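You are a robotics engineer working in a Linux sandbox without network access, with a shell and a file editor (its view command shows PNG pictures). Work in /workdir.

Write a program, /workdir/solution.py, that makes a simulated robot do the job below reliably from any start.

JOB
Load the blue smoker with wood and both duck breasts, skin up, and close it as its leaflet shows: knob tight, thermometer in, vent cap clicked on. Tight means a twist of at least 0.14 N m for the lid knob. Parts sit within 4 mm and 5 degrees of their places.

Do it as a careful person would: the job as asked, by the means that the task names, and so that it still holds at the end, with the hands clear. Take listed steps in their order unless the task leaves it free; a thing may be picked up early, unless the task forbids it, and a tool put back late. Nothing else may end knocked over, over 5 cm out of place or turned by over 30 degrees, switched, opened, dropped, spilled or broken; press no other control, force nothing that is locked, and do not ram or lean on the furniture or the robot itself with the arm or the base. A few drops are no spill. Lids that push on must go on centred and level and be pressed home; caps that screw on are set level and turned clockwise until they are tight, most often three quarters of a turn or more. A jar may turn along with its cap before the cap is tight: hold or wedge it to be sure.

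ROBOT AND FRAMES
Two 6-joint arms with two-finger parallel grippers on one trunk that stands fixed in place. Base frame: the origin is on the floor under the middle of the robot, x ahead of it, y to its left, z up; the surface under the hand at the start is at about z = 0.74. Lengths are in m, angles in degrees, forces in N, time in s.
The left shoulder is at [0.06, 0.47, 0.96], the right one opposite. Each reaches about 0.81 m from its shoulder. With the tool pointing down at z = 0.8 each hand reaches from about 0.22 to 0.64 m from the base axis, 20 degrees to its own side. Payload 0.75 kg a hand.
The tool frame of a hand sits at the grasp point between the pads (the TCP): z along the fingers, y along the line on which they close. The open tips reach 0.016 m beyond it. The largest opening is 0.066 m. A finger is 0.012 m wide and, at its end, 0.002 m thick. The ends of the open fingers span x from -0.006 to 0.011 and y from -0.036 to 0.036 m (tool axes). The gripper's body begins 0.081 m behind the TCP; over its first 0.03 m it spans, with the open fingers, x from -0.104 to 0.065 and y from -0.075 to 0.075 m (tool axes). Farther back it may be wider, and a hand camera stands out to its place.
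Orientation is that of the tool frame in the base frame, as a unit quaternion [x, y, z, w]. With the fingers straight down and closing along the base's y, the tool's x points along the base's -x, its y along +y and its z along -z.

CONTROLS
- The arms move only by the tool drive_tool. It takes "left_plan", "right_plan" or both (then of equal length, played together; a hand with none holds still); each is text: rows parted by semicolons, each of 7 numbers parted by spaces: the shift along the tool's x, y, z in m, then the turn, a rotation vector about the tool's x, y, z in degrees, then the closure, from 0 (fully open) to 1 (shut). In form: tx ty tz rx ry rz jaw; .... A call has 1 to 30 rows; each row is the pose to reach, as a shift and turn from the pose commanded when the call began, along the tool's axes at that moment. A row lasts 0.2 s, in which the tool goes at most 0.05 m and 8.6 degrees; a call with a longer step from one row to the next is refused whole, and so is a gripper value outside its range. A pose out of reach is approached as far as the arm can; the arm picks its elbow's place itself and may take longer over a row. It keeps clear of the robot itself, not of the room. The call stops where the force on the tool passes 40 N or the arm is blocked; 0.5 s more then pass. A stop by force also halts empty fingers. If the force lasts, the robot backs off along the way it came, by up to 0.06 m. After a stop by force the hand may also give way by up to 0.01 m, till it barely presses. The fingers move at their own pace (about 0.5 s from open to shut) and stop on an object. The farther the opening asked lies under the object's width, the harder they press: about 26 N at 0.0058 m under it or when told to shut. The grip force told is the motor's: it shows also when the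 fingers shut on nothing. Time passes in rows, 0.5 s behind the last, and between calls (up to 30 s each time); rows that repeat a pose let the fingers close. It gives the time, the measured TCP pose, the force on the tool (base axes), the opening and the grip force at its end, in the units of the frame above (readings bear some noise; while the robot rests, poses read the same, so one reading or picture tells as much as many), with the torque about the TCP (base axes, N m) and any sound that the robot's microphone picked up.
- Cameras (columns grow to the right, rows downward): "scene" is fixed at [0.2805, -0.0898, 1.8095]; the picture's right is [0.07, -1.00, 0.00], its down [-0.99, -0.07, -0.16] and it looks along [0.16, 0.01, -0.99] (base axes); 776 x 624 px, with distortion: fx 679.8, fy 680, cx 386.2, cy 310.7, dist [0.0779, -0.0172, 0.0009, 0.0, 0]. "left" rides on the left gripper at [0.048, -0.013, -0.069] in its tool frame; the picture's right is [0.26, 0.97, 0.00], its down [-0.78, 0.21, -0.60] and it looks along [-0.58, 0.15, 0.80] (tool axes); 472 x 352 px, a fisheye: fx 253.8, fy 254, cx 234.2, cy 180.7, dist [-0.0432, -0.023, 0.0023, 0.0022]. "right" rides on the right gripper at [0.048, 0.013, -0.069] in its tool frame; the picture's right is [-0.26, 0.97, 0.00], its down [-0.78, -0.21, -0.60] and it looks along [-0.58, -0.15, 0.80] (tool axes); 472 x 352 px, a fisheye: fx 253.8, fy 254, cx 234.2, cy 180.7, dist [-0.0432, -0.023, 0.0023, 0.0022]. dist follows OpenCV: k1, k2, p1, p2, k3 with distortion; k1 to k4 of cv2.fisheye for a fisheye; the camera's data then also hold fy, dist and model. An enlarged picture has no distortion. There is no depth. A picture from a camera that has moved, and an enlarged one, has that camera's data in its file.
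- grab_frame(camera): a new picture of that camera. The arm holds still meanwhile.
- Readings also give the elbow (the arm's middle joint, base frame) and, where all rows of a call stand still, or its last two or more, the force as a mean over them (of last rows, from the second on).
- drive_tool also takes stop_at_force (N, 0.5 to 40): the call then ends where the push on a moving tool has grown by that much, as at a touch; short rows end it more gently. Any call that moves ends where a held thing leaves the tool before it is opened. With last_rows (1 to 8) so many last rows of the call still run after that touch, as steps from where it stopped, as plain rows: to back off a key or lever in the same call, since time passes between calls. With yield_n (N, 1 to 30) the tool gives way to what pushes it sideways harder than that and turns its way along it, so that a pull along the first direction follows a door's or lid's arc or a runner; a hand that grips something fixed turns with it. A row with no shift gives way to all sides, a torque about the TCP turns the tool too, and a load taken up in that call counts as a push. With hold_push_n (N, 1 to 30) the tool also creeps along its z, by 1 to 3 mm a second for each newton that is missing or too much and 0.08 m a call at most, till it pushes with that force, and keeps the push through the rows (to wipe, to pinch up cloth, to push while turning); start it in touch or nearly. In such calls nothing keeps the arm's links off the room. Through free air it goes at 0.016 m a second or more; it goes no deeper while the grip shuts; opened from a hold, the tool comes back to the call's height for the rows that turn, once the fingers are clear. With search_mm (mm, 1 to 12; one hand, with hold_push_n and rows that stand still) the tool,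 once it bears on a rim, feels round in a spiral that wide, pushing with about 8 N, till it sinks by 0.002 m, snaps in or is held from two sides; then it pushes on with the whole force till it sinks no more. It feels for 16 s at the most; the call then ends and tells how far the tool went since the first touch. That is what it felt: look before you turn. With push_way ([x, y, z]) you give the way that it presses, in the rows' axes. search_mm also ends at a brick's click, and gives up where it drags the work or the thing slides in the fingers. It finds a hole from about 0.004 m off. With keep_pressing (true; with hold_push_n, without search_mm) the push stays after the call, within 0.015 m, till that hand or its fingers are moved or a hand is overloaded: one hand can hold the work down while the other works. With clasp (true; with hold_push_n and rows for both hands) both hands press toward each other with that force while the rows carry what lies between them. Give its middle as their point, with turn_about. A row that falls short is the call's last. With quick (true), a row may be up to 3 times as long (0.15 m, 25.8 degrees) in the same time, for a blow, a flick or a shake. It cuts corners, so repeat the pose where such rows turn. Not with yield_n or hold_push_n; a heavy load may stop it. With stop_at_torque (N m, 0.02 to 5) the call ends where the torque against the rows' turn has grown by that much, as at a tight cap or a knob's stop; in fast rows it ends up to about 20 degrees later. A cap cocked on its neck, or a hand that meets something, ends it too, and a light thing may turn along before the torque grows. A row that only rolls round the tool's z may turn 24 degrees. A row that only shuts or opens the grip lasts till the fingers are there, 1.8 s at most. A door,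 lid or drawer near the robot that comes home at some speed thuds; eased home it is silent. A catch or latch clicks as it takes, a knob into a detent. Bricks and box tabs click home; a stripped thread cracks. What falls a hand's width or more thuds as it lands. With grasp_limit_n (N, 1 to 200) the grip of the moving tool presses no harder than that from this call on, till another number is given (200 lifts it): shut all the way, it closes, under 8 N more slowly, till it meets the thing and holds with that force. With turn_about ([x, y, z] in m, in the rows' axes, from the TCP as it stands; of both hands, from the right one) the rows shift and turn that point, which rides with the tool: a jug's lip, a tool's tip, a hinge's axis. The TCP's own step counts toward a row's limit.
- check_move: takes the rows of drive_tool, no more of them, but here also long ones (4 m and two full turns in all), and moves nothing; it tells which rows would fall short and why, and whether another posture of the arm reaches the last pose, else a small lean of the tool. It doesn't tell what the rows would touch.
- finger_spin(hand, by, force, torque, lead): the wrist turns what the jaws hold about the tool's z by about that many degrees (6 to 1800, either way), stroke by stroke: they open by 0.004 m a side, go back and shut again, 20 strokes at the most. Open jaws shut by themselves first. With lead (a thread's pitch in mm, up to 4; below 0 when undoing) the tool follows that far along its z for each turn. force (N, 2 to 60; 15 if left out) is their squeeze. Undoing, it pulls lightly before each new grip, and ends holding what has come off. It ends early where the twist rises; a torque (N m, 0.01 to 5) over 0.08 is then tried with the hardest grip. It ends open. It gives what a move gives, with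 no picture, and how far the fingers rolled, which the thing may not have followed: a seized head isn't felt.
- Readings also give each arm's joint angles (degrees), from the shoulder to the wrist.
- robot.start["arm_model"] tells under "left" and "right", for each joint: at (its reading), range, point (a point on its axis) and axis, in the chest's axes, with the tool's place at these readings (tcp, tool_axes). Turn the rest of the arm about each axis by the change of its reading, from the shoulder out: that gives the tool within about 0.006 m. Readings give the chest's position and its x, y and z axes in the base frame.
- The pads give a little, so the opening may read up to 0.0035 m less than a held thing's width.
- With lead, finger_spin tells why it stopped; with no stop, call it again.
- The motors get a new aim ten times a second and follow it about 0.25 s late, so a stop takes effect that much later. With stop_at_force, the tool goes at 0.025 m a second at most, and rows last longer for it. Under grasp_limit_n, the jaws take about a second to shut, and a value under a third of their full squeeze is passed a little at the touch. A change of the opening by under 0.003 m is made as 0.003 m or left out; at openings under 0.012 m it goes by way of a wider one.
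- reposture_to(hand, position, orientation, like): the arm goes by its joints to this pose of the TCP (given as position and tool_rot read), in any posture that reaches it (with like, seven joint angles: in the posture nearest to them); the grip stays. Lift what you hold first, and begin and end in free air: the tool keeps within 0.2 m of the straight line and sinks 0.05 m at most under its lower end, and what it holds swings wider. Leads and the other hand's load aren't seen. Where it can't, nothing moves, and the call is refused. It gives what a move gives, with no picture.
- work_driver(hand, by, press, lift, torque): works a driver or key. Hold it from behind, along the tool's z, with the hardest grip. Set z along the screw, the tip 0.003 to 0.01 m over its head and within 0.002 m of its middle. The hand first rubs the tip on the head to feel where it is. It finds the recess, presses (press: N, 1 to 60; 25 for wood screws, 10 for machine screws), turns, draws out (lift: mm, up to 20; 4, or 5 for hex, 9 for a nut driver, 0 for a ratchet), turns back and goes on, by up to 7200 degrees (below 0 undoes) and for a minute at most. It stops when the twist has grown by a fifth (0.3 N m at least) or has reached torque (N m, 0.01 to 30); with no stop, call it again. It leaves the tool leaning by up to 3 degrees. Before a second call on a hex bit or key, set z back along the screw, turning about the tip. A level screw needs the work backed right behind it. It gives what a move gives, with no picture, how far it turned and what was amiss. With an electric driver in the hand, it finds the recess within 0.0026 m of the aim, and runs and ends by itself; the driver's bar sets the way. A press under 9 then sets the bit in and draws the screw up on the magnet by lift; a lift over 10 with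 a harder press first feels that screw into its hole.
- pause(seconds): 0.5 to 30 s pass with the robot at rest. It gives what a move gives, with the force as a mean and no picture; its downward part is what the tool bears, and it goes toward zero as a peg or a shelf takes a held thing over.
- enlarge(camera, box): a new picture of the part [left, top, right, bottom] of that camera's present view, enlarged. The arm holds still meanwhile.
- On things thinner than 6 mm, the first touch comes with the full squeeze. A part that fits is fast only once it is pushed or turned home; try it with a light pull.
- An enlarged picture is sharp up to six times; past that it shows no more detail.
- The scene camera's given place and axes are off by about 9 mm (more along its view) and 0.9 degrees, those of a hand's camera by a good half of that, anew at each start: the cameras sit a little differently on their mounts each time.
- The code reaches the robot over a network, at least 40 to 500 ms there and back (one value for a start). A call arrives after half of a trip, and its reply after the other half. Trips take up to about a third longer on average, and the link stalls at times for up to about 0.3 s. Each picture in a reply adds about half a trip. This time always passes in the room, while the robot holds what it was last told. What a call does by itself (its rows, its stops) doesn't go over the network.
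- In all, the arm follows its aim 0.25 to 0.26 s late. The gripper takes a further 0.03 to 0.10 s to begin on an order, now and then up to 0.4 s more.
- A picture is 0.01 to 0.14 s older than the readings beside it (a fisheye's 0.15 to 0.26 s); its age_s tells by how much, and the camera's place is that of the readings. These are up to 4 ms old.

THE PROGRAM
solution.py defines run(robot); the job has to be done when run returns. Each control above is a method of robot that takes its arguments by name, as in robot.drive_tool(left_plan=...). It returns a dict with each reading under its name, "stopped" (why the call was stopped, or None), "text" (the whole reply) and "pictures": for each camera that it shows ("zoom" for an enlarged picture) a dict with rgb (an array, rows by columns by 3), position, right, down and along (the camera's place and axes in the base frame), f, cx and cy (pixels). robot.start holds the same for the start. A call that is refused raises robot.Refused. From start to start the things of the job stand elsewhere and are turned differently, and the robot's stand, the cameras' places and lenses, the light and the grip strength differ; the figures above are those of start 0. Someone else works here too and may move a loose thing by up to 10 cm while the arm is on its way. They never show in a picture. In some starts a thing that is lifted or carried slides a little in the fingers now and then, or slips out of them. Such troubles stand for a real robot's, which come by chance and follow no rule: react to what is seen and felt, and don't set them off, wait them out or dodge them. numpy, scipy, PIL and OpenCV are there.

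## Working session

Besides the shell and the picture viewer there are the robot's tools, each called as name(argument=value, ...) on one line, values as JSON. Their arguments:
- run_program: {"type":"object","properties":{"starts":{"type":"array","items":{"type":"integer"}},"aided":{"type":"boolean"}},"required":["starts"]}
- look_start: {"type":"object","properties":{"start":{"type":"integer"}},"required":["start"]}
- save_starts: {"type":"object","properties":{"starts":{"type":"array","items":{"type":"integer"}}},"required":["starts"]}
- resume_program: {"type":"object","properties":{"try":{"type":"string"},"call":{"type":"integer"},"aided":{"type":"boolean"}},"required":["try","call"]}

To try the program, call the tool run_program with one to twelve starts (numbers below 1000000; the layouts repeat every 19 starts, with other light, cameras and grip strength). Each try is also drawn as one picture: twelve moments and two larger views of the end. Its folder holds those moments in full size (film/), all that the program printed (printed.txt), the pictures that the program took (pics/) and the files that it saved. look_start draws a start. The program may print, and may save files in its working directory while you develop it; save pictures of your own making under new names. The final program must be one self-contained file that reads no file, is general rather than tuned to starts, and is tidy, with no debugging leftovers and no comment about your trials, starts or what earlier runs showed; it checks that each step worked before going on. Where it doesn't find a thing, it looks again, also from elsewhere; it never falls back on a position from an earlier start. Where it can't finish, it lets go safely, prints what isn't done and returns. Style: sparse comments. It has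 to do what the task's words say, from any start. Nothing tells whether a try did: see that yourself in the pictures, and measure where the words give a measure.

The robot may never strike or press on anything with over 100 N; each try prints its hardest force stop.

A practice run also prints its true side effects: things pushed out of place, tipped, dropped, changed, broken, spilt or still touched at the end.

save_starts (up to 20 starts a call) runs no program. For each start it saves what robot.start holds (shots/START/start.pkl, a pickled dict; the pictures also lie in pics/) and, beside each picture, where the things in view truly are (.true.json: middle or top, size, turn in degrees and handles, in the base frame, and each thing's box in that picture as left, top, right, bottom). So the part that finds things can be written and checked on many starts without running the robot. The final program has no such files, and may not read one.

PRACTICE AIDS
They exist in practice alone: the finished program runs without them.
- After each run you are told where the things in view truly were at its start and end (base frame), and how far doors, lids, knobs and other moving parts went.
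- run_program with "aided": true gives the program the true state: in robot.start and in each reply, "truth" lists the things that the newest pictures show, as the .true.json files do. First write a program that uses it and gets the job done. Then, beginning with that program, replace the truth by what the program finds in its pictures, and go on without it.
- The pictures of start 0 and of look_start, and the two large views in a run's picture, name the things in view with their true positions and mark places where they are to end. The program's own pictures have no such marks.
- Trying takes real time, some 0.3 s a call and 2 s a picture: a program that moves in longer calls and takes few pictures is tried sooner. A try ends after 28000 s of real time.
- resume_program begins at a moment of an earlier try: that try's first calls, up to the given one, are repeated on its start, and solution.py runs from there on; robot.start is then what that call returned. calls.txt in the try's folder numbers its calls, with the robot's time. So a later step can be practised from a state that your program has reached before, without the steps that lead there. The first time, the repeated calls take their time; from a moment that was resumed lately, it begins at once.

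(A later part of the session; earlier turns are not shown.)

```bash
cd /workdir; cat src/a_geometry.py src/b_camera.py src/c_models.py
```

```text
"""Loads and closes the duck smoker. Lengths are in mm, angles in degrees."""
import itertools
import re
from contextlib import suppress
from functools import lru_cache

import cv2
import numpy as np
from numpy.linalg import inv, norm
from scipy.ndimage import median_filter
from scipy.spatial import ConvexHull
from scipy.spatial.transform import Rotation

EX, EY, EZ = np.eye(3)
TABLE = 740.0
DOWN = np.diag([-1.0, 1.0, -1.0])


class Trouble(Exception):
    """A step did not work out."""


# ---------------------------------------------------------------- geometry

def turn(vector):
    return cv2.Rodrigues(np.radians(np.asarray(vector, float)))[0]


def turn_of(R):
    return np.degrees(Rotation.from_matrix(R[:3, :3]).as_rotvec())


def rx(angle):
    c, s = np.cos(np.radians(angle)), np.sin(np.radians(angle))
    return np.array([[1, 0, 0], [0, c, -s], [0, s, c]])


def ry(angle):
    c, s = np.cos(np.radians(angle)), np.sin(np.radians(angle))
    return np.array([[c, 0, s], [0, 1, 0], [-s, 0, c]])


def rz(angle):
    c, s = np.cos(np.radians(angle)), np.sin(np.radians(angle))
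    return np.array([[c, -s, 0], [s, c, 0], [0, 0, 1]])


def wrap(angle, period=360):
    return (angle + period / 2) % period - period / 2


def unit(v):
    return v / (norm(v, axis=-1, keepdims=True) + 1e-12)


def pose(position=(0, 0, 0), R=np.eye(3)):
    T = np.eye(4)
    T[:3, :3], T[:3, 3] = R, position
    return T


def flat(x, y, yaw, z=TABLE):
    return pose([x, y, z], rz(yaw))


def yaw_of(T):
    return np.degrees(np.arctan2(T[1, 0] - T[0, 1], T[0, 0] + T[1, 1]))


def tilt_of(T):
    return np.degrees(np.arccos(np.clip(T[2, 2], -1, 1)))


def apply(T, points):
    return np.asarray(points, float) @ T[:3, :3].T + T[:3, 3]


def nudge(T, step):
    return pose(T[:3, 3] + step[:3], turn(step[3:]) @ T[:3, :3])


def between(A, B):
    return np.r_[B[:3, 3] - A[:3, 3], turn_of(B[:3, :3] @ A[:3, :3].T)]


def raised(T, height):
    return pose(T[:3, 3] + height * EZ, T[:3, :3])


def at_height(T, z):
    return raised(T, z - T[2, 3])


def creases_of(hull):
    """The ends of a hull's edges, the faces on their two sides and the cosine between these."""
    face, slot = np.nonzero(hull.neighbors > np.arange(len(hull.neighbors))[:, None])
    faces = face, hull.neighbors[face, slot]
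    ends = [hull.points[hull.simplices[face, (slot + k) % 3]] for k in (1, 2)]
    return ends, faces, (hull.equations[faces[0], :3] * hull.equations[faces[1], :3]).sum(1)


class Solid:
    """The convex hull of some corners."""

    def __init__(self, corners):
        self.corners = np.array(corners, float)
        self.hull = ConvexHull(self.corners)
        self.planes = np.unique(self.hull.equations.round(4), axis=0)

    def wire(self):
        ends, _, cosine = creases_of(self.hull)
        return np.vstack([np.linspace(a, b, int(norm(b - a) / 6) + 2) for a, b, c in zip(*ends, cosine) if c < 0.999])

    def gap(self, points):
        return (points @ self.planes[:, :3].T + self.planes[:, 3]).max(-1)

    def crossing(self, eye, points, grow):
        """Where the rays to the points enter (1 is the point itself); inf if they miss."""
        height = self.planes[:, :3] @ eye + self.planes[:, 3] - grow
        rate = (points - eye) @ self.planes[:, :3].T + 1e-9
        t = -height / rate
        enter, leave = np.where(rate < 0, t, 0).max(1), np.where(rate > 0, t, np.inf).min(1)
        return np.where(enter < leave, enter, np.inf)


class Body:
    """A rigid shape made of solids."""

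    def __init__(self, solids):
        self.solids = solids
        self.wire = np.unique(np.vstack([solid.wire() for solid in solids]).round(1), axis=0)
        self.low, self.high = self.wire.min(0), self.wire.max(0)
        self.middle, self.radius = (self.low + self.high) / 2, norm(self.high - self.low) / 2

    def gap_to(self, points, far):
        points = points[((points > self.low - far) & (points < self.high + far)).all(1)]
        return min([far] + [solid.gap(points).min() for solid in self.solids if len(points)])

    def gap(self, T, other, U, far=30):
        """About the distance between this body at T and another at U, up to far."""
        into = inv(U) @ T
        if norm(apply(into, self.middle) - other.middle) > self.radius + other.radius + far:
            return far
        return min(other.gap_to(apply(into, self.wire), far), self.gap_to(apply(inv(into), other.wire), far))


def box(xs, ys, zs):
    return Solid(list(itertools.product(xs, ys, zs)))


def slab(a, b, z0, z1):
    return box((-a, a), (-b, b), (z0, z1))


def drum(r, z0, z1, y=0):
    return Solid([rz(a) @ [r, 0, z] + y * EY for a in range(0, 360, 30) for z in (z0, z1)])


# ---------------------------------------------------------------- pictures

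def sample(image, pixels, mode=cv2.INTER_LINEAR):
    pixels = pixels.astype("f4")
    return cv2.remap(image, pixels[..., 0], pixels[..., 1], mode, borderMode=cv2.BORDER_CONSTANT)


class Shot:
    """A picture as brightness, blueness and greenness, with its lens and place."""

    def __init__(self, data):
        self.lens = data
        u, _, v = np.linalg.svd(np.c_[data["right"], data["down"], data["along"]])
        self.T = pose(np.array(data["position"]) * 1000, u @ v)
        self.size = np.array(data["rgb"].shape[1::-1])
        r, g, b = np.moveaxis(cv2.GaussianBlur(data["rgb"].astype("f4"), (0, 0), 0.7), 2, 0)
        total = r + g + b + 30
        self.tones = np.dstack([np.log(total) / 2, 1.5 * (b - r) / total, (2 * g - r - b) / total])
        self.free = np.pad(np.ones(self.size[::-1] - 6, "u1"), 3)
        self.fisheye = data.get("model") == "fisheye"
        if self.fisheye:
            y, x = np.mgrid[:self.size[1], :self.size[0]]
            radius = np.hypot(x - data["cx"], y - data["cy"]).astype(int)
            lit = np.bincount(radius.ravel(), total.ravel() > 100) / np.maximum(1, np.bincount(radius.ravel()))
            self.free[radius > np.nonzero(lit > 0.15)[0].max(initial=200) - 8] = 0

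    def project(self, points):
        lens = self.lens
        x, y, z = np.moveaxis((np.asarray(points, float) - self.T[:3, 3]) @ self.T[:3, :3], -1, 0)
        if self.fisheye:
            r = np.hypot(x, y) + 1e-9
            t, k = np.arctan2(r, z), lens["dist"]
            q = np.minimum(t * t, 2)
            gain = t * (1 + q * (k[0] + q * (k[1] + q * (k[2] + q * k[3])))) / r
            a, b = x * gain, y * gain
        else:
            a, b = x / np.maximum(z, 1), y / np.maximum(z, 1)
            if "dist" in lens:
                q, k = np.minimum(a * a + b * b, 2), lens["dist"]
                gain = 1 + q * (k[0] + q * (k[1] + q * k[4]))
                a, b = (a * gain + 2 * k[2] * a * b + k[3] * (q + 2 * a * a),
                        b * gain + k[2] * (q + 2 * b * b) + 2 * k[3] * a * b)
        return np.stack([lens["f"] * a + lens["cx"], lens.get("fy", lens["f"]) * b + lens["cy"]], -1)

    def hide(self, T, solid, margin):
        """Masks the pixels that a solid covers, with a margin in mm."""
        corners = apply(T, solid.corners)
        cloud = (corners[:, None] + corners[None]).reshape(-1, 3) / 2
        depth = (cloud - self.T[:3, 3]) @ self.T[:3, 2]
        if (depth > 5).sum() < 3:
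            return
        hull = cv2.convexHull(np.clip(self.project(cloud[depth > 5]), -5000, 5000).astype("i4"))
        reach = margin * self.lens["f"] / max(60, norm(corners.mean(0) - self.T[:3, 3]))
        cv2.fillConvexPoly(self.free, hull, 0)
        cv2.polylines(self.free, [hull], True, 0, int(2 * reach) + 1)


def fit_edges(shot, edges_at, T0, spread, rounds=3):
    """Fits a model's edges to a picture, starting from T0 with the covariance spread.

    Returns the step from T0, its information matrix, and the share and number of edge points matched.
    """
    rng = np.random.default_rng(0)
    root = np.linalg.cholesky(spread + 1e-8 * np.eye(6))
    z, doubt = np.zeros(6), np.eye(6) * 1.5
    for stage in range(rounds + 2):
        T = nudge(T0, root @ z)
        edges = edges_at(T)
        points = apply(T, edges[:, :3])
        u = shot.project(points)
        seen = sample(shot.free, np.r_[u, [[0, 0]]][None], cv2.INTER_NEAREST)[0, :-1] > 0
        if seen.sum() < 8:
            return np.zeros(6), np.zeros((6, 6)), 0.0, 0
        edges, points, u = edges[seen], points[seen], u[seen]
        tangent = unit(shot.project(points + 0.1 * edges[:, 3:6] @ T[:3, :3].T) - u)
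        normal = np.c_[-tangent[:, 1], tangent[:, 0]]
        normal *= np.sign(((shot.project(points + 0.1 * edges[:, 6:9] @ T[:3, :3].T) - u) * normal).sum(1))[:, None]
        J = np.stack([((shot.project(apply(nudge(T, d / 100), edges[:, :3])) - u) * normal).sum(1) * 100
                      for d in np.eye(6)], 1)
        A, index = J @ root, np.arange(len(u))
        reach = np.clip(1.5 * np.sqrt(((A @ doubt) * A).sum(1)), 3, 10)[:, None, None] * np.linspace(-1, 1, 7)[:, None]
        weight = edges[:, 12] * sample(shot.free, u[:, None] + normal[:, None] * reach, cv2.INTER_NEAREST).all(1) + 1e-6
        searching = stage < rounds
        pitch = max(0.5, np.sqrt(np.mean(((A @ doubt) * A).sum(1))) / 8) if searching else 0.5
        half = 28 if searching else 10
        offsets = np.arange(-half - 2, half + 3) * pitch
        lines = u[:, None] + normal[:, None] * offsets[:, None]
        profile = sample(cv2.GaussianBlur(shot.tones, (0, 0), min(pitch, 12)) if pitch > 0.8 else shot.tones, lines)
        slope, cue = profile[:, 4:] - profile[:, :-4], edges[:, None, 9:12]
        free = sample(shot.free, lines, cv2.INTER_NEAREST)
        free, size = free[:, 4:] * free[:, :-4], norm(slope, axis=2)
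        response = size * np.where(cue.any(2), 0.1 + np.maximum((unit(slope) * cue).sum(2), 0) ** 2, 1) * free
        if searching:
            score = np.where(free > 0, response / (response + 0.15), 0.15) * weight[:, None]
            score = cv2.GaussianBlur(score.astype("f4"), (7, 1), 1.2, sigmaY=0.01)
            crowd = rng.standard_normal((3000, 6)) @ np.linalg.cholesky(doubt).T
            for _ in range(5):
                bins = np.clip(np.rint(crowd @ A.T / pitch).astype(int) + half, 0, 2 * half)
                merit = score[index, bins].sum(1) / weight.sum() - 0.004 * ((crowd + z) ** 2).sum(1)
                best = crowd[np.argsort(-merit)[:60]]
                scatter = np.linalg.cholesky(np.cov(best.T) * 0.3 + doubt * 1e-5)
                crowd = np.r_[best, best[rng.integers(0, 60, 900)] + rng.standard_normal((900, 6)) @ scatter.T]
            z = z + best[0]
            doubt = inv(inv(doubt) + A.T @ A / len(A) * 6 / max(2 * pitch, 1.2) ** 2)
            continue
        k = np.clip((response * np.exp(-0.08 * offsets[2:-2] ** 2)).argmax(1), 1, 2 * half - 1)
        for _ in range(2):
            rises = [response[index, k + s] > response[index, k] for s in (1, -1)]
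            k = np.clip(k + rises[0] - rises[1], 1, 2 * half - 1)
        left, peak, right = (response[index, k + s] for s in (-1, 0, 1))
        shift = (k - half + np.clip((right - left) / (4 * peak - 2 * left - 2 * right + 1e-6), -1, 1)) * pitch
        trust, step = weight * peak ** 2 / (peak ** 2 + 0.04 ** 2), np.zeros(6)
        slack = max(0.7, 0.25 * shot.lens["f"] / norm(T[:3, 3] - shot.T[:3, 3]))
        for _ in range(8):
            miss = (shift - A @ step) / slack
            w = trust / (1 + miss ** 2) ** 2 / (2 * slack) ** 2
            step = np.linalg.solve(A.T @ (A * w[:, None]) + np.eye(6), A.T @ (w * shift) - z)
        z = z + step
    matched = trust * (abs(miss) < 1.7)
    DBG.append((shot, u + normal * (A @ step)[:, None], matched / weight))  # DEV
    return root @ z, J.T @ (J * w[:, None]), matched.sum() / weight.sum(), int((matched > weight / 2).sum())


# ---------------------------------------------------------------- shapes of the things
# A thing's frame is at the middle of its foot. An edge row holds a point, its tangent, the way
# inward, the change of tone expected on going inward (or zeros) and a weight.

WOOD, BLUE, STEEL, BLACK = (0, -0.26, 0), (-0.15, 0.44, 0.06), (0, 0, 0), (-0.45, 0, 0)
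WHITE, RED, SKIN, WIRE = (0.15, -0.03, 0), (-0.1, -0.74, -0.5), (0.05, -0.25, -0.05), (0.3, 0, 0)
ANY, DARKER, LIGHTER = (0, 0, 0), (-1, 0, 0), (1, 0, 0)


def edge_rows(points, tangents, inward, cue, weight):
    parts = (tangents, inward, cue)
    return np.c_[points, np.hstack([np.broadcast_to(p, points.shape) for p in parts]), np.full(len(points), weight)]


def line(a, b, inward, cue=ANY, weight=1.0, count=20):
    return edge_rows(np.linspace(a, b, count), unit(np.subtract(b, a)), inward, cue, weight)


def ring(centre, radius, cue, weight=1.0, count=24):
    out = np.array([rz(a)[:, 0] for a in np.arange(count) * 360 / count])
    return edge_rows(centre + radius * out, np.cross(EZ, out), -out, cue, weight)


class Outline:
    """The rim, and the sharp edges inside it, of a convex shape as seen from a point."""

    def __init__(self, corners, tone, count, weight=1.0, creases=0.0):
        hull = ConvexHull(corners)
        self.tone, self.count, self.weight, self.creases = tone, count, weight, creases
        self.middle, self.planes = hull.points[hull.vertices].mean(0), hull.equations
        self.ends, self.faces, cosine = creases_of(hull)
        self.sharp = cosine < 0.5

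    def edges(self, eye):
        front = self.planes[:, :3] @ eye + self.planes[:, 3] > 0
        one, other = front[self.faces[0]], front[self.faces[1]]
        rim = one != other
        use = rim | (one & other & self.sharp & (self.creases > 0))
        a, b, rim = self.ends[0][use], self.ends[1][use], rim[use]
        if not len(a):
            return np.zeros((0, 13))
        length = norm(unit(a - eye) - unit(b - eye), axis=1)
        total = np.cumsum(length)
        at = (np.arange(self.count) + 0.5) / self.count * total[-1]
        k = np.searchsorted(total, at)
        points = b[k] + (a[k] - b[k]) * ((total[k] - at) / length[k])[:, None]
        rows = edge_rows(points, unit(b[k] - a[k]), unit(self.middle - points), ANY, self.weight)
        rows[rim[k], 9:12] = np.nan
        rows[~rim[k], 12] *= self.creases
        return rows


def lathe(profile, y=0):
    return np.array([rz(a) @ [r, 0, z] + y * EY for a in range(0, 360, 9) for r, z in profile])


def stack(levels, corner=0.0):
    """Corners of rounded rectangles given as half length, half width and height."""
    return np.array([np.r_[np.sign(rz(a)[:2, 0]) * [x - corner, y - corner], z] + corner * rz(a)[:, 0]
                     for a in np.add.outer([0, 90, 180, 270], [1, 45, 89]).ravel() for x, y, z in levels])


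def breast(profile, power=2.7):
    t = np.radians(np.arange(0, 360, 7.5))
    x, y = (np.sign(v) * abs(v) ** (2 / power) for v in (np.cos(t), np.sin(t)))
    return np.vstack([np.c_[x * a, y * b, np.full(len(t), z)] for a, b, z in profile])


class Kind(Body):
    def __init__(self, size, tone, solids, outlines, marks=()):
        super().__init__(solids)
        self.size, self.tone, self.outlines = np.array(size, float), tone, outlines
        self.marks = np.vstack([np.zeros((0, 13)), *marks])


def grid_wires():
    thin, thick = (lathe([(r, -1), (r, 1)])[::3] for r in (0.95, 1.5))
    wires = [Outline((thin * [1, 1, 56])[:, [2, 0, 1]] + [0, 12.07 * k, 2.6], WIRE, 8, 0.3) for k in range(-7, 8) if k]
    for half, far, order in ((54, 97, [2, 0, 1]), (88, 61.9, [0, 2, 1])):
        wires += [Outline((thick * [1, 1, half])[:, order] + np.array([s * far, 1.6, 0])[order], WIRE, 36)
                  for s in (-1, 1)]
    return wires


PAN_WALLS = [part for s in (-1, 1) for part in (box((s * 65, s * 68), (-103, 103), (0, 62)),
                                                box((-68, 68), (s * 100, s * 103), (0, 62)),
                                                box((s * 60, s * 65), (-81, 81), (42, 46.5)))]
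COLLAR, GROMMET = -70.1, 83.3
BLOCK = np.array([[s * x * k, s * y * k, z] for x, y in ((15.95, 12.45), (-14.4, 14)) for s in (-1, 1)
                  for k, z in ((0.98, 0.1), (1, 16.8))])
KINDS = {
    "pan": Kind((136, 206, 62), BLUE, PAN_WALLS + [slab(66, 101, 0, 3)],
                [Outline(stack([(66.9, 101.9, 2.6), (68, 103, 6.6), (68, 103, 61.2)], 5), BLUE, 160)]),
    "lid": Kind((136, 206, 52), BLUE,
                [slab(67, 102, 7, 39.5), drum(3, 40, 52), drum(8, 40, 52, COLLAR), drum(8, 40, 48, GROMMET)],
                [Outline(stack([(68, 103, 7.2), (68, 103, 37.5), (66, 101, 40)], 5.5), BLUE, 140),
                 Outline(lathe([(8, 40), (8, 47), (7, 48)], GROMMET), BLACK, 24),
                 Outline(lathe([(8, 40), (8, 52)], COLLAR), STEEL, 20, 0.6),
                 Outline(lathe([(3, 40), (3, 52)]), STEEL, 12, 0.6)],
                [ring([0, COLLAR, 52], 5.3, DARKER, 0.6, 16)]),
    "guard": Kind((112, 188, 37), STEEL,
                  [slab(55, 93, 0, 26.5), slab(6, 50, 26, 37), box((-56, 56), (91, 94), (26, 30.5)),
                   box((-56, 56), (-94, -91), (26, 30.5))],
                  [Outline(stack([(56, 94, 26.8), (56, 94, 30)]), STEEL, 120),
                   Outline(stack([(6, 50, 26.5), (6, 50, 35), (4, 48, 37)]), STEEL, 40, 0.7)]),
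    "grid": Kind((127, 197, 30), STEEL, [slab(62, 97, 0, 1), slab(20, 1.5, 2, 30)],
                 grid_wires() + [Outline(stack([(19.8, 1.3, 3), (19.8, 1.3, 29.3)]), WOOD, 30, 0.7, 1)]),
    "block": Kind((32, 28, 17), WOOD, [Solid(BLOCK)], [Outline(BLOCK, WOOD, 72, creases=1)]),
    "duck": Kind((112, 50, 26), SKIN, [Solid(breast([(55, 24, 0), (55, 24, 14), (35, 13, 25)])[::3])],
                 [Outline(breast([(52.6, 22.2, 0), (55.6, 25.2, 6), (55.6, 25.2, 11), (53.2, 22.8, 18.6),
                                  (39.6, 16.2, 24.5)]), SKIN, 80)]),
    "knob": Kind((36, 36, 28), BLACK, [drum(17.5, 14, 27.5), drum(10, 0, 14)],
                 [Outline(lathe([(15, 14.1), (16.9, 15.1), (17.7, 17), (17.7, 25), (16.8, 27), (15, 27.8)]), BLACK, 60)]),
    "cap": Kind((24, 24, 17), RED, [drum(12, 0, 17)],
                [Outline(lathe([(11.9, 0), (11.9, 15.3), (11.4, 16.4), (10.3, 16.9)]), RED, 50)]),
    "thermometer": Kind((36, 36, 53), STEEL, [drum(18, 40, 52.4), drum(2, 0, 40)],
                        [Outline(lathe([(18, 40), (18, 52.4)]), STEEL, 30, 0.4)],
                        [ring([0, 0, 52.4], 17.8, LIGHTER, count=48), ring([0, 0, 52.8], 1.7, DARKER, count=10)]),
    "stand": Kind((80, 44, 40), WOOD, [slab(40, 22, 0, 40)],
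                  [Outline(stack([(40, 22, 0), (40, 22, 40)]), WOOD, 110, creases=1)]),
    "board": Kind((280, 66, 8), WHITE, [slab(140, 33, 0, 8)],
                  [Outline(stack([(140, 33, 0.5), (140, 33, 7.5)], 2), WHITE, 140)]),
}

# The leaflet's steps: the sort of part, what bears it, and its place along and above that.
SLOTS = [("block", "pan", 56, 3.3), ("block", "pan", 0, 3.3), ("block", "pan", -56, 3.3), ("guard", "pan", 0, 3.3),
         ("grid", "pan", 0, 46.5), ("duck", "pan", 46.6, 49.5), ("duck", "pan", -46.6, 49.5), ("lid", "pan", 0, 55),
         ("knob", "lid", 0, 44), ("cap", "lid", COLLAR, 41.5), ("thermometer", "lid", GROMMET, 14)]

TIP = np.array([2.7, 0, 16])
HAND_BODY = [box((-25, 38), (-75, 75), (-108, -81)), box((-104, -30), (-23, 23), (-140, -92)),
             box((-30, 32), (-32, 32), (-215, -100)), box((38, 68), (-27, 27), (-92, -65))]
PLATFORM = Body([box((100, 182), (-560, 560), (TABLE, 835))])


def finger_solids(width):
    """The two fingers, each as a blade and a knuckle, in the tool frame."""
    blade = [(-2.1, 0, 16), (7.5, 0, 16), (-2.1, 2.2, 16), (7.5, 2.2, 16),
             (-26, 6, -50), (21, 6, -50), (-26, 30, -50), (21, 30, -50)]
    knuckle = [(x, y, z) for x, z in ((18, -35), (30, -47), (28, -60), (20, -81), (-22, -81), (-27, -50))
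               for y in (6, 26 if z > -55 else 38)]
    return [Solid((np.array(part) + width / 2 * EY) * [1, s, 1]) for part in (blade, knuckle) for s in (-1, 1)]


@lru_cache(None)
def hand_body(width):
    return Body(finger_solids(width) + HAND_BODY)


def finger_edges(width):
    rows = []
    for s in (-1, 1):
        y, out = s * (width / 2 + 0.12), s * EY
        inner, outer = np.array([-0.36, s * 0.1, -1]), np.array([0.2, s * 0.43, -1])
        rows += [line([-1, y, 16.1], [5, y, 16.1], out - EZ, DARKER, count=8),
                 line([-2.1, y, 16] + 3 * inner, [-2.1, y, 16] + 50 * inner, out, DARKER, count=24),
                 line([7.5, y + s * 2.15, 16] + 2 * outer, [7.5, y + s * 2.15, 16] + 30 * outer, -EX, DARKER)]
    return np.vstack(rows)


def visible_edges(kind, T, eye, others):
    """The edges of a thing at T that the eye can see; others lists (kind, pose) of the things around."""
    local = apply(inv(T), eye)
    parts = [outline.edges(local) for outline in kind.outlines]
    tones = np.vstack([np.tile(o.tone, (len(p), 1)) for o, p in zip(kind.outlines, parts)] + [kind.marks[:, :3]])
    rows = np.vstack(parts + [kind.marks])
    behind, nearest = np.tile(np.array(WOOD), (len(rows), 1)), np.full(len(rows), np.inf)
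    clear = np.ones(len(rows), bool)
    for other, place in [(kind, T)] + others:
        into = inv(place) @ T
        start, points = apply(into, local), apply(into, rows[:, :3])
        slack = 3 / norm(points - start, axis=1)
        for solid in other.solids:
            t = solid.crossing(start, points, -0.8 if place is T else 0.3)
            clear &= t > 1 - slack
            behind[t < nearest], nearest = other.tone, np.minimum(t, nearest)
    contrast = tones - behind
    rim = np.isnan(rows[:, 9])
    rows[rim, 9:12] = (unit(contrast) * (norm(contrast, axis=1, keepdims=True) > 0.2))[rim]
    return rows[clear]
```

```bash
cd /workdir; cat src/d_belief.py src/e_arm.py
```

```text
# ---------------------------------------------------------------- arm geometry

UPPER, BEND, FORE, HAND = 305.85, 11.227, 300.0, 199.7


def chain(side, q):
    """The tool's pose, and a point on and the direction of each joint's axis."""
    waist = rz(q[0])
    forearm = waist @ ry(q[1] + q[2])
    rolled = forearm @ rz(q[3])
    tool = rolled @ ry(q[4]) @ rz(q[5])
    shoulder = np.array([60, 470 * side, 960.0])
    elbow = shoulder + UPPER * (waist @ ry(q[1] + BEND))[:, 2]
    wrist = elbow + FORE * forearm[:, 2]
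    return (pose(wrist + HAND * tool[:, 2], tool), np.array([shoulder, shoulder, elbow, wrist, wrist, wrist]),
            np.array([EZ, waist[:, 1], waist[:, 1], forearm[:, 2], rolled[:, 1], tool[:, 2]]))


def fk(side, q):
    return chain(side, q)[0]


def jacobian(side, q):
    T, points, axes = chain(side, q)
    return np.r_[np.radians(np.cross(axes, T[:3, 3] - points).T), axes.T]


def ik(side, T):
    w = T[:3, 3] - HAND * T[:3, 2] - [60, 470 * side, 960]
    cosine = (w @ w - UPPER ** 2 - FORE ** 2) / (2 * UPPER * FORE)
    if abs(cosine) >= 1:
        return None
    bend = np.arccos(cosine)
    upper = np.arctan2(np.hypot(w[0], w[1]), w[2]) - np.arctan2(FORE * np.sin(bend), UPPER + FORE * cosine)
    waist, upper, bend = np.degrees([np.arctan2(w[1], w[0]), upper, bend])
    M = (rz(waist) @ ry(upper + bend)).T @ T[:3, :3]
    wrist = [np.arctan2(M[1, 2], M[0, 2]), np.arccos(np.clip(M[2, 2], -1, 1)), np.arctan2(M[2, 1], -M[2, 0])]
    return np.r_[waist, upper - BEND, bend + BEND, np.degrees(wrist)]


def joint_loads(side, q):
    """How much of the arm's weight each joint bears, about 1 at full stretch."""
    outward = fk(side, q)[:3, 2] @ rz(q[0])[:, 0]
    upper, fore = np.sin(np.radians([q[1] + BEND, q[1] + q[2]]))
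    return np.array([0, 0.6 * upper + 0.4 * fore + 0.1 * outward, fore + 0.25 * outward, 0, outward, 0])


# ---------------------------------------------------------------- estimation

class Belief:
    """An extended Kalman filter over named vectors and poses."""

    def __init__(self):
        self.value, self.slots, self.cov = {}, {}, np.zeros((0, 0))

    def __getitem__(self, name):
        return self.value[name]

    def save(self):
        return dict(self.value), self.cov.copy()

    def restore(self, saved):
        self.value, self.cov = dict(saved[0]), saved[1].copy()

    def moved(self, name, step):
        value = self.value[name]
        return nudge(value, step) if value.ndim == 2 else value + step

    def put(self, name, value, sd):
        """Sets a block afresh, independent of all others."""
        if name not in self.slots:
            self.slots[name] = np.arange(len(sd)) + len(self.cov)
            self.cov = np.pad(self.cov, (0, len(sd)))
        slot = self.slots[name]
        self.value[name] = value
        self.cov[slot], self.cov[:, slot] = 0, 0
        self.cov[slot, slot] = np.square(sd)

    def blur(self, name, sd):
        self.cov[self.slots[name], self.slots[name]] += np.square(sd)

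    def fade(self, name, keep, sd):
        slot = self.slots[name]
        self.value[name] = self.value[name] * keep
        self.cov[slot] *= keep
        self.cov[:, slot] *= keep
        self.blur(name, np.sqrt(1 - keep ** 2) * np.array(sd))

    def slope(self, function, names):
        """A pose that depends on the named blocks, and its derivative."""
        T, H = function(), np.zeros((6, len(self.cov)))
        for name in set(names):
            saved = self.value[name]
            for column, step in zip(self.slots[name], np.eye(len(self.slots[name])) * 1e-3):
                self.value[name] = self.moved(name, step)
                H[:, column] = between(T, function()) * 1e3
                self.value[name] = saved
        return T, H

    def derive(self, name, function, names, sd):
        """Replaces a pose by a function of the present state."""
        T, H = self.slope(function, names)
        slot, cross = self.slots[name], H @ self.cov
        self.cov[slot], self.cov[:, slot] = cross, cross.T
        self.cov[np.ix_(slot, slot)] = cross @ H.T + np.diag(np.square(sd))
        self.value[name] = T

    def absorb(self, H, spread, step, information):
        """Takes in a step that was fitted with spread as its prior."""
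        gain = self.cov @ H.T
        change = gain @ np.linalg.solve(spread, step)
        self.cov = self.cov - gain @ np.linalg.solve(information @ spread + np.eye(len(step)), information) @ gain.T
        self.cov = (self.cov + self.cov.T) / 2
        self.value = {name: self.moved(name, change[slot]) for name, slot in self.slots.items()}

    def measure(self, H, miss, sd):
        spread = H @ self.cov @ H.T + np.diag(np.square(sd))
        self.absorb(H, spread, miss, np.eye(len(miss)) * 1e6)



# ---------------------------------------------------------------- arm control

# Reading minus command of each joint once it has moved up, or down, its range.
LAG = np.array([[-0.14, 0.12], [0.41, 3.35], [-0.1, 0.8], [-0.15, 0.15], [-0.22, 0.34], [-0.33, 0.28]])
GIVE = np.array([0.23, 0.24, 0.24, 0.5, 0.5, 0.5])  # degrees per N m
LEARNING = np.array([0.35, 0.7, 0.5, 0.3, 0.3, 0.3])
LIMITS = np.array([[-165, -95, 24, -165, 8, -172], [165, 65, 172, 165, 123, 172]])
DRIFT = [1, 1, 1, 0.25, 0.25, 0.25]
OPEN = 66


class Stopped(Trouble):
    """A move ended early."""


class Arm:
    """One arm, with its friction and with the errors of its readings as parts of the belief."""

    def __init__(self, robot, belief, name):
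        self.robot, self.belief, self.name = robot, belief, name
        self.side = side = 1 if name == "left" else -1
        self.signs = np.array([-side, 1, 1, -side, 1, -side])
        self.blocks = [(name, part) for part in ("zero", "flex", "tool", "drift")]
        belief.put(self.blocks[0], np.zeros(6), [1.2, 1.5, 1.5, 3, 2.5, 2.5])
        belief.put(self.blocks[1], np.zeros(6), [0.8] * 6)
        belief.put(self.blocks[2], np.eye(4), [2, 2, 3, 0.4, 0.4, 0.4])
        belief.put(self.blocks[3], np.zeros(6), DRIFT)
        self.mount = name, "mount"
        axes = np.c_[[0.256 * side, 0.9667, 0], [-0.7756, 0.2054 * side, -0.5969], [-0.577, 0.1528 * side, 0.8023]]
        belief.put(self.mount, pose([47.8, -12.6 * side, -70], turn(turn_of(axes))), [4, 4, 4, 0.35, 0.35, 0.35])
        self.q, self.held, self.hold, self.jaw, self.parked, self.synced = None, None, None, 0.0, False, False
        self.clicked = False
        self.way, self.extra, self.load = np.zeros(6, int), np.zeros((6, 2)), np.zeros(3)
        self.read(robot.start)
        self.aim = self.q - self.lag(self.q)

    def read(self, reply):
        name = self.name
        T = pose(np.array(reply[name + "_position"]) * 1000, Rotation.from_quat(reply[name + "_tool_rot"]).as_matrix())
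        q = np.delete(reply[name + "_joint angles"], 2) * self.signs
        J = jacobian(self.side, q)
        q = q + np.linalg.solve(J.T @ J + 1.3 * np.eye(6), J.T @ between(fk(self.side, q), T))
        if self.q is not None:
            self.belief.fade(self.blocks[3], np.exp(-norm((q - self.q) * [1, 1, 1, 0.6, 0.6, 0.4]) / 40), DRIFT)
        self.q, self.reply, self.width = q, reply, reply[name + "_gripper_width"] * 1000
        self.clicked |= bool(re.search("heard:.*(snap|click)", reply.get("text", "")))

    def twist(self):
        """The torque that resists a clockwise turn, in N m."""
        return -self.place()[:3, 2] @ self.reply[self.name + "_torque"]

    def place(self, q=None):
        """Where the tool truly is at these readings."""
        zero, flex, tool, drift = (self.belief[block] for block in self.blocks)
        q = self.q if q is None else q
        return nudge(fk(self.side, q + zero + flex * joint_loads(self.side, q)) @ tool, drift)

    def camera(self):
        return self.place() @ self.belief[self.mount]

    def joints_for(self, T):
        zero, flex, tool, drift = (self.belief[block] for block in self.blocks)
        q = ik(self.side, nudge(T, -drift) @ inv(tool))
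        if q is not None:
            q = q - zero - flex * joint_loads(self.side, q - zero)
            if ((q > LIMITS[0]) & (q < LIMITS[1])).all():
                return q
        return None

    def lag(self, q, way=None):
        way, scale = self.way if way is None else way, np.ones(6)
        scale[1:3] = np.maximum(0.2, joint_loads(self.side, q)[1:3])
        torque = np.degrees(self.load @ jacobian(self.side, q)[:3]) / 1000
        return LAG[range(6), way] * scale + self.extra[range(6), way] + GIVE * torque

    def path(self, A, B, step=25):
        """Readings along a straight, eased move, turning whichever way the wrist allows."""
        yaw = yaw_of(B[:3, :3] @ A[:3, :3].T)
        rest, shift = turn_of(rz(-yaw) @ B[:3, :3] @ A[:3, :3].T), B[:3, 3] - A[:3, 3]
        for angle in (yaw, yaw - np.copysign(360, yaw)):
            count = int(1.5 * max(norm(shift), 3.5 * abs(angle), 3.5 * norm(rest)) / step) + 2
            t = np.linspace(0, 1, count + 1)
            path = [self.joints_for(pose(A[:3, 3] + s * shift, rz(s * angle) @ turn(s * rest) @ A[:3, :3]))
                    for s in t * t * (3 - 2 * t)]
            if all(q is not None for q in path) and abs(np.diff(path, axis=0)).max() < 25:
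                return path[1:]
        return None

    def play(self, aims, **options):
        """Sends commanded joint angles as rows."""
        for first in range(0, len(aims), 30):
            origin, part = inv(fk(self.side, self.aim)), aims[first:first + 30]
            steps = [origin @ fk(self.side, q) for q in part]
            rows = "; ".join(" ".join(f"{v:.6f}" for v in (*D[:3, 3] / 1000, *turn_of(D), self.jaw)) for D in steps)
            self.read(self.robot.drive_tool(**{self.name + "_plan": rows}, **options))
            self.aim, self.parked = part[-1], False
            trace("play", self.name, len(part), "dev", self.q - self.aim, "F", np.array(self.reply[self.name + "_contact_force"]), "w", round(self.width, 1), options, brief(self.reply))  # DEV
            if self.reply["stopped"] or "out of reach" in self.reply["text"]:
                self.lose_aim()
                raise Stopped(f"the {self.name} arm stopped: {self.reply['stopped'] or 'out of reach'}")

    def lose_aim(self):
        self.aim, self.synced = self.q - [0, 1.8, 0.3, 0, 0, 0], False

    def relax(self):
        """Takes the strain off the arm, so that it stays put when it lets go."""
        self.load, self.extra = np.zeros(3), np.zeros((6, 2))
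        self.play(list(np.linspace(self.aim, self.q - (self.lag(self.q, 0) + self.lag(self.q, 1)) / 2, 4)[1:]))

    def follow(self, path, learn=True, **options):
        """Moves the readings along a path, commanding each joint ahead by its friction."""
        last, aims, asked = self.q, [self.aim], np.zeros(6, bool)
        for k, q in enumerate(path):
            way = self.way
            moves = abs((path[min(2, len(path) - 1)] if k < 2 else q) - last) > 0.04
            self.way = np.where(moves, (path[min(2, len(path) - 1)] if k < 2 else q) < last, way)
            stages = [self.q, q] if k == 0 and (way != self.way).any() else [q]
            last, asked = np.where(moves & (k > 1), q, last), asked | moves
            for stage in stages:
                aim = np.where(asked, stage - self.lag(stage), aims[-1])
                step = between(fk(self.side, aims[-1]), fk(self.side, aim))
                aims += list(np.linspace(aims[-1], aim, int(max(norm(step[:3]) / 45, norm(step[3:]) / 8)) + 2)[1:])
        before = self.q  # DEV
        self.play(aims[1:] + aims[-1:], **options)
        pickle.dump((self.side, before, np.array(path), np.array(aims), self.q, self.way.copy(), asked, learn, self.held and self.held.sort), open("moves.pkl", "ab"))  # DEV
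        if learn and self.synced:
            self.extra[range(6), self.way] += np.clip(self.q - path[-1], -1.5, 1.5) * asked * LEARNING
        elif learn:
            self.aim = self.aim + (self.q - path[-1]) * asked
        trace("  miss", between(self.place(path[-1]), self.place()), "q", self.q - path[-1], "way", self.way)  # DEV

    def go(self, T, step=25, **options):
        path = self.path(self.place(), T, step)
        if path is None:
            raise Trouble(f"the {self.name} arm cannot reach {T[:3, 3].round()}")
        self.follow(path, **options)

    def joints_to_shift(self, point, miss, spared=()):
        """The change of the joints that shifts a point of the tool, sparing the shoulder and elbow, which stick."""
        weight, cost = np.array([1, 1, 0.5, 0.8, 0.8, 0.8]), np.array([0.5, 0.5, 1.0, 0.2, 0.2, 0.2])
        J, cost[list(spared)] = jacobian(self.side, self.q), 1e3
        J[:3] += np.radians(np.cross(J[3:].T, self.place()[:3, :3] @ point).T)
        J = J * weight[:, None]
        for _ in range(3):
            change = np.linalg.solve(J.T @ J + np.diag(cost ** 2), J.T @ (miss * weight))
            cost[abs(change) < [0.04, 0.12, 0.45, 0, 0, 0]] = 1e3
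        return change

    def creep(self, T, point=TIP, stir=0.0, **options):
        """A short move of a point of the tool, which may circle on its way; returns how far it stays off."""
        miss = between(self.place() @ pose(point), T @ pose(point))
        count = 28 if stir else int(norm(miss[:3]) / 3) + 1
        t = np.linspace(0, 1, count + 1)[1:, None]
        path = self.q + t * self.joints_to_shift(point, miss)
        if stir:
            circle = [self.joints_to_shift(point, stir * axis, (1, 2)) for axis in np.eye(6)[:2]]
            path += np.minimum(1, 8 * np.minimum(t, 1 - t)) * np.c_[np.cos(20 * t), np.sin(20 * t)] @ circle
        self.follow(list(path), **options)
        return between(self.place() @ pose(point), T @ pose(point))

    def press(self, force, **options):
        """Pushes straight down for a while."""
        rows = "; ".join([f"0 0 0 0 0 0 {self.jaw}"] * 12)
        self.read(self.robot.drive_tool(**{self.name + "_plan": rows}, hold_push_n=force,
                                        push_way=list(-self.place()[2, :3]), **options))
        trace("press", self.name, force, options, "at", self.place()[:3, 3], "F", np.array(self.reply[self.name + "_contact_force"]), brief(self.reply))  # DEV
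        self.lose_aim()

    def roll(self, angle, step, **options):
        """Turns the last joint alone; tells whether it went all the way."""
        count = int(abs(angle) / step) + 1
        try:
            self.play([self.aim + np.eye(6)[5] * angle * (k + 1) / count for k in range(count)], **options)
        except Stopped:
            return False
        return True

    def settle(self, T, tolerance=0.5, point=TIP):
        miss = between(self.place() @ pose(point), T @ pose(point))
        for _ in range(3):
            if norm(miss[:2]) < tolerance and abs(miss[2]) < 1 + tolerance and norm(miss[3:]) < 1.3:
                break
            miss = self.creep(T, point)

    def jump(self, T):
        """Goes through free air by the joints, which also sets the command anew."""
        q = self.joints_for(T)
        if q is None:
            raise Trouble(f"the {self.name} arm cannot reach {T[:3, 3].round()}")
        self.way, self.extra = (q < self.q) * 1, np.zeros((6, 2))
        aim = q - self.lag(q)
        goal = fk(self.side, aim)
        self.read(self.robot.reposture_to(hand=self.name, position=list(goal[:3, 3] / 1000),
                                          orientation=list(Rotation.from_matrix(goal[:3, :3]).as_quat()),
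                                          like=list(np.insert(aim * self.signs, 2, 0))))
        self.aim, self.parked, self.synced = aim, False, True
        trace("jump", self.name, T[:3, 3], "q", q, "miss", self.q - q, brief(self.reply))  # DEV
        if self.reply["stopped"]:
            self.lose_aim()
            raise Stopped(f"the {self.name} arm stopped: {self.reply['stopped']}")

    def open(self, width=OPEN):
        self.jaw = 1 - min(width, OPEN) / OPEN
        self.play([self.aim] * 3, grasp_limit_n=200)

    def shut(self, force):
        self.jaw = 1.0
        self.play([self.aim] * 5, grasp_limit_n=force)
```

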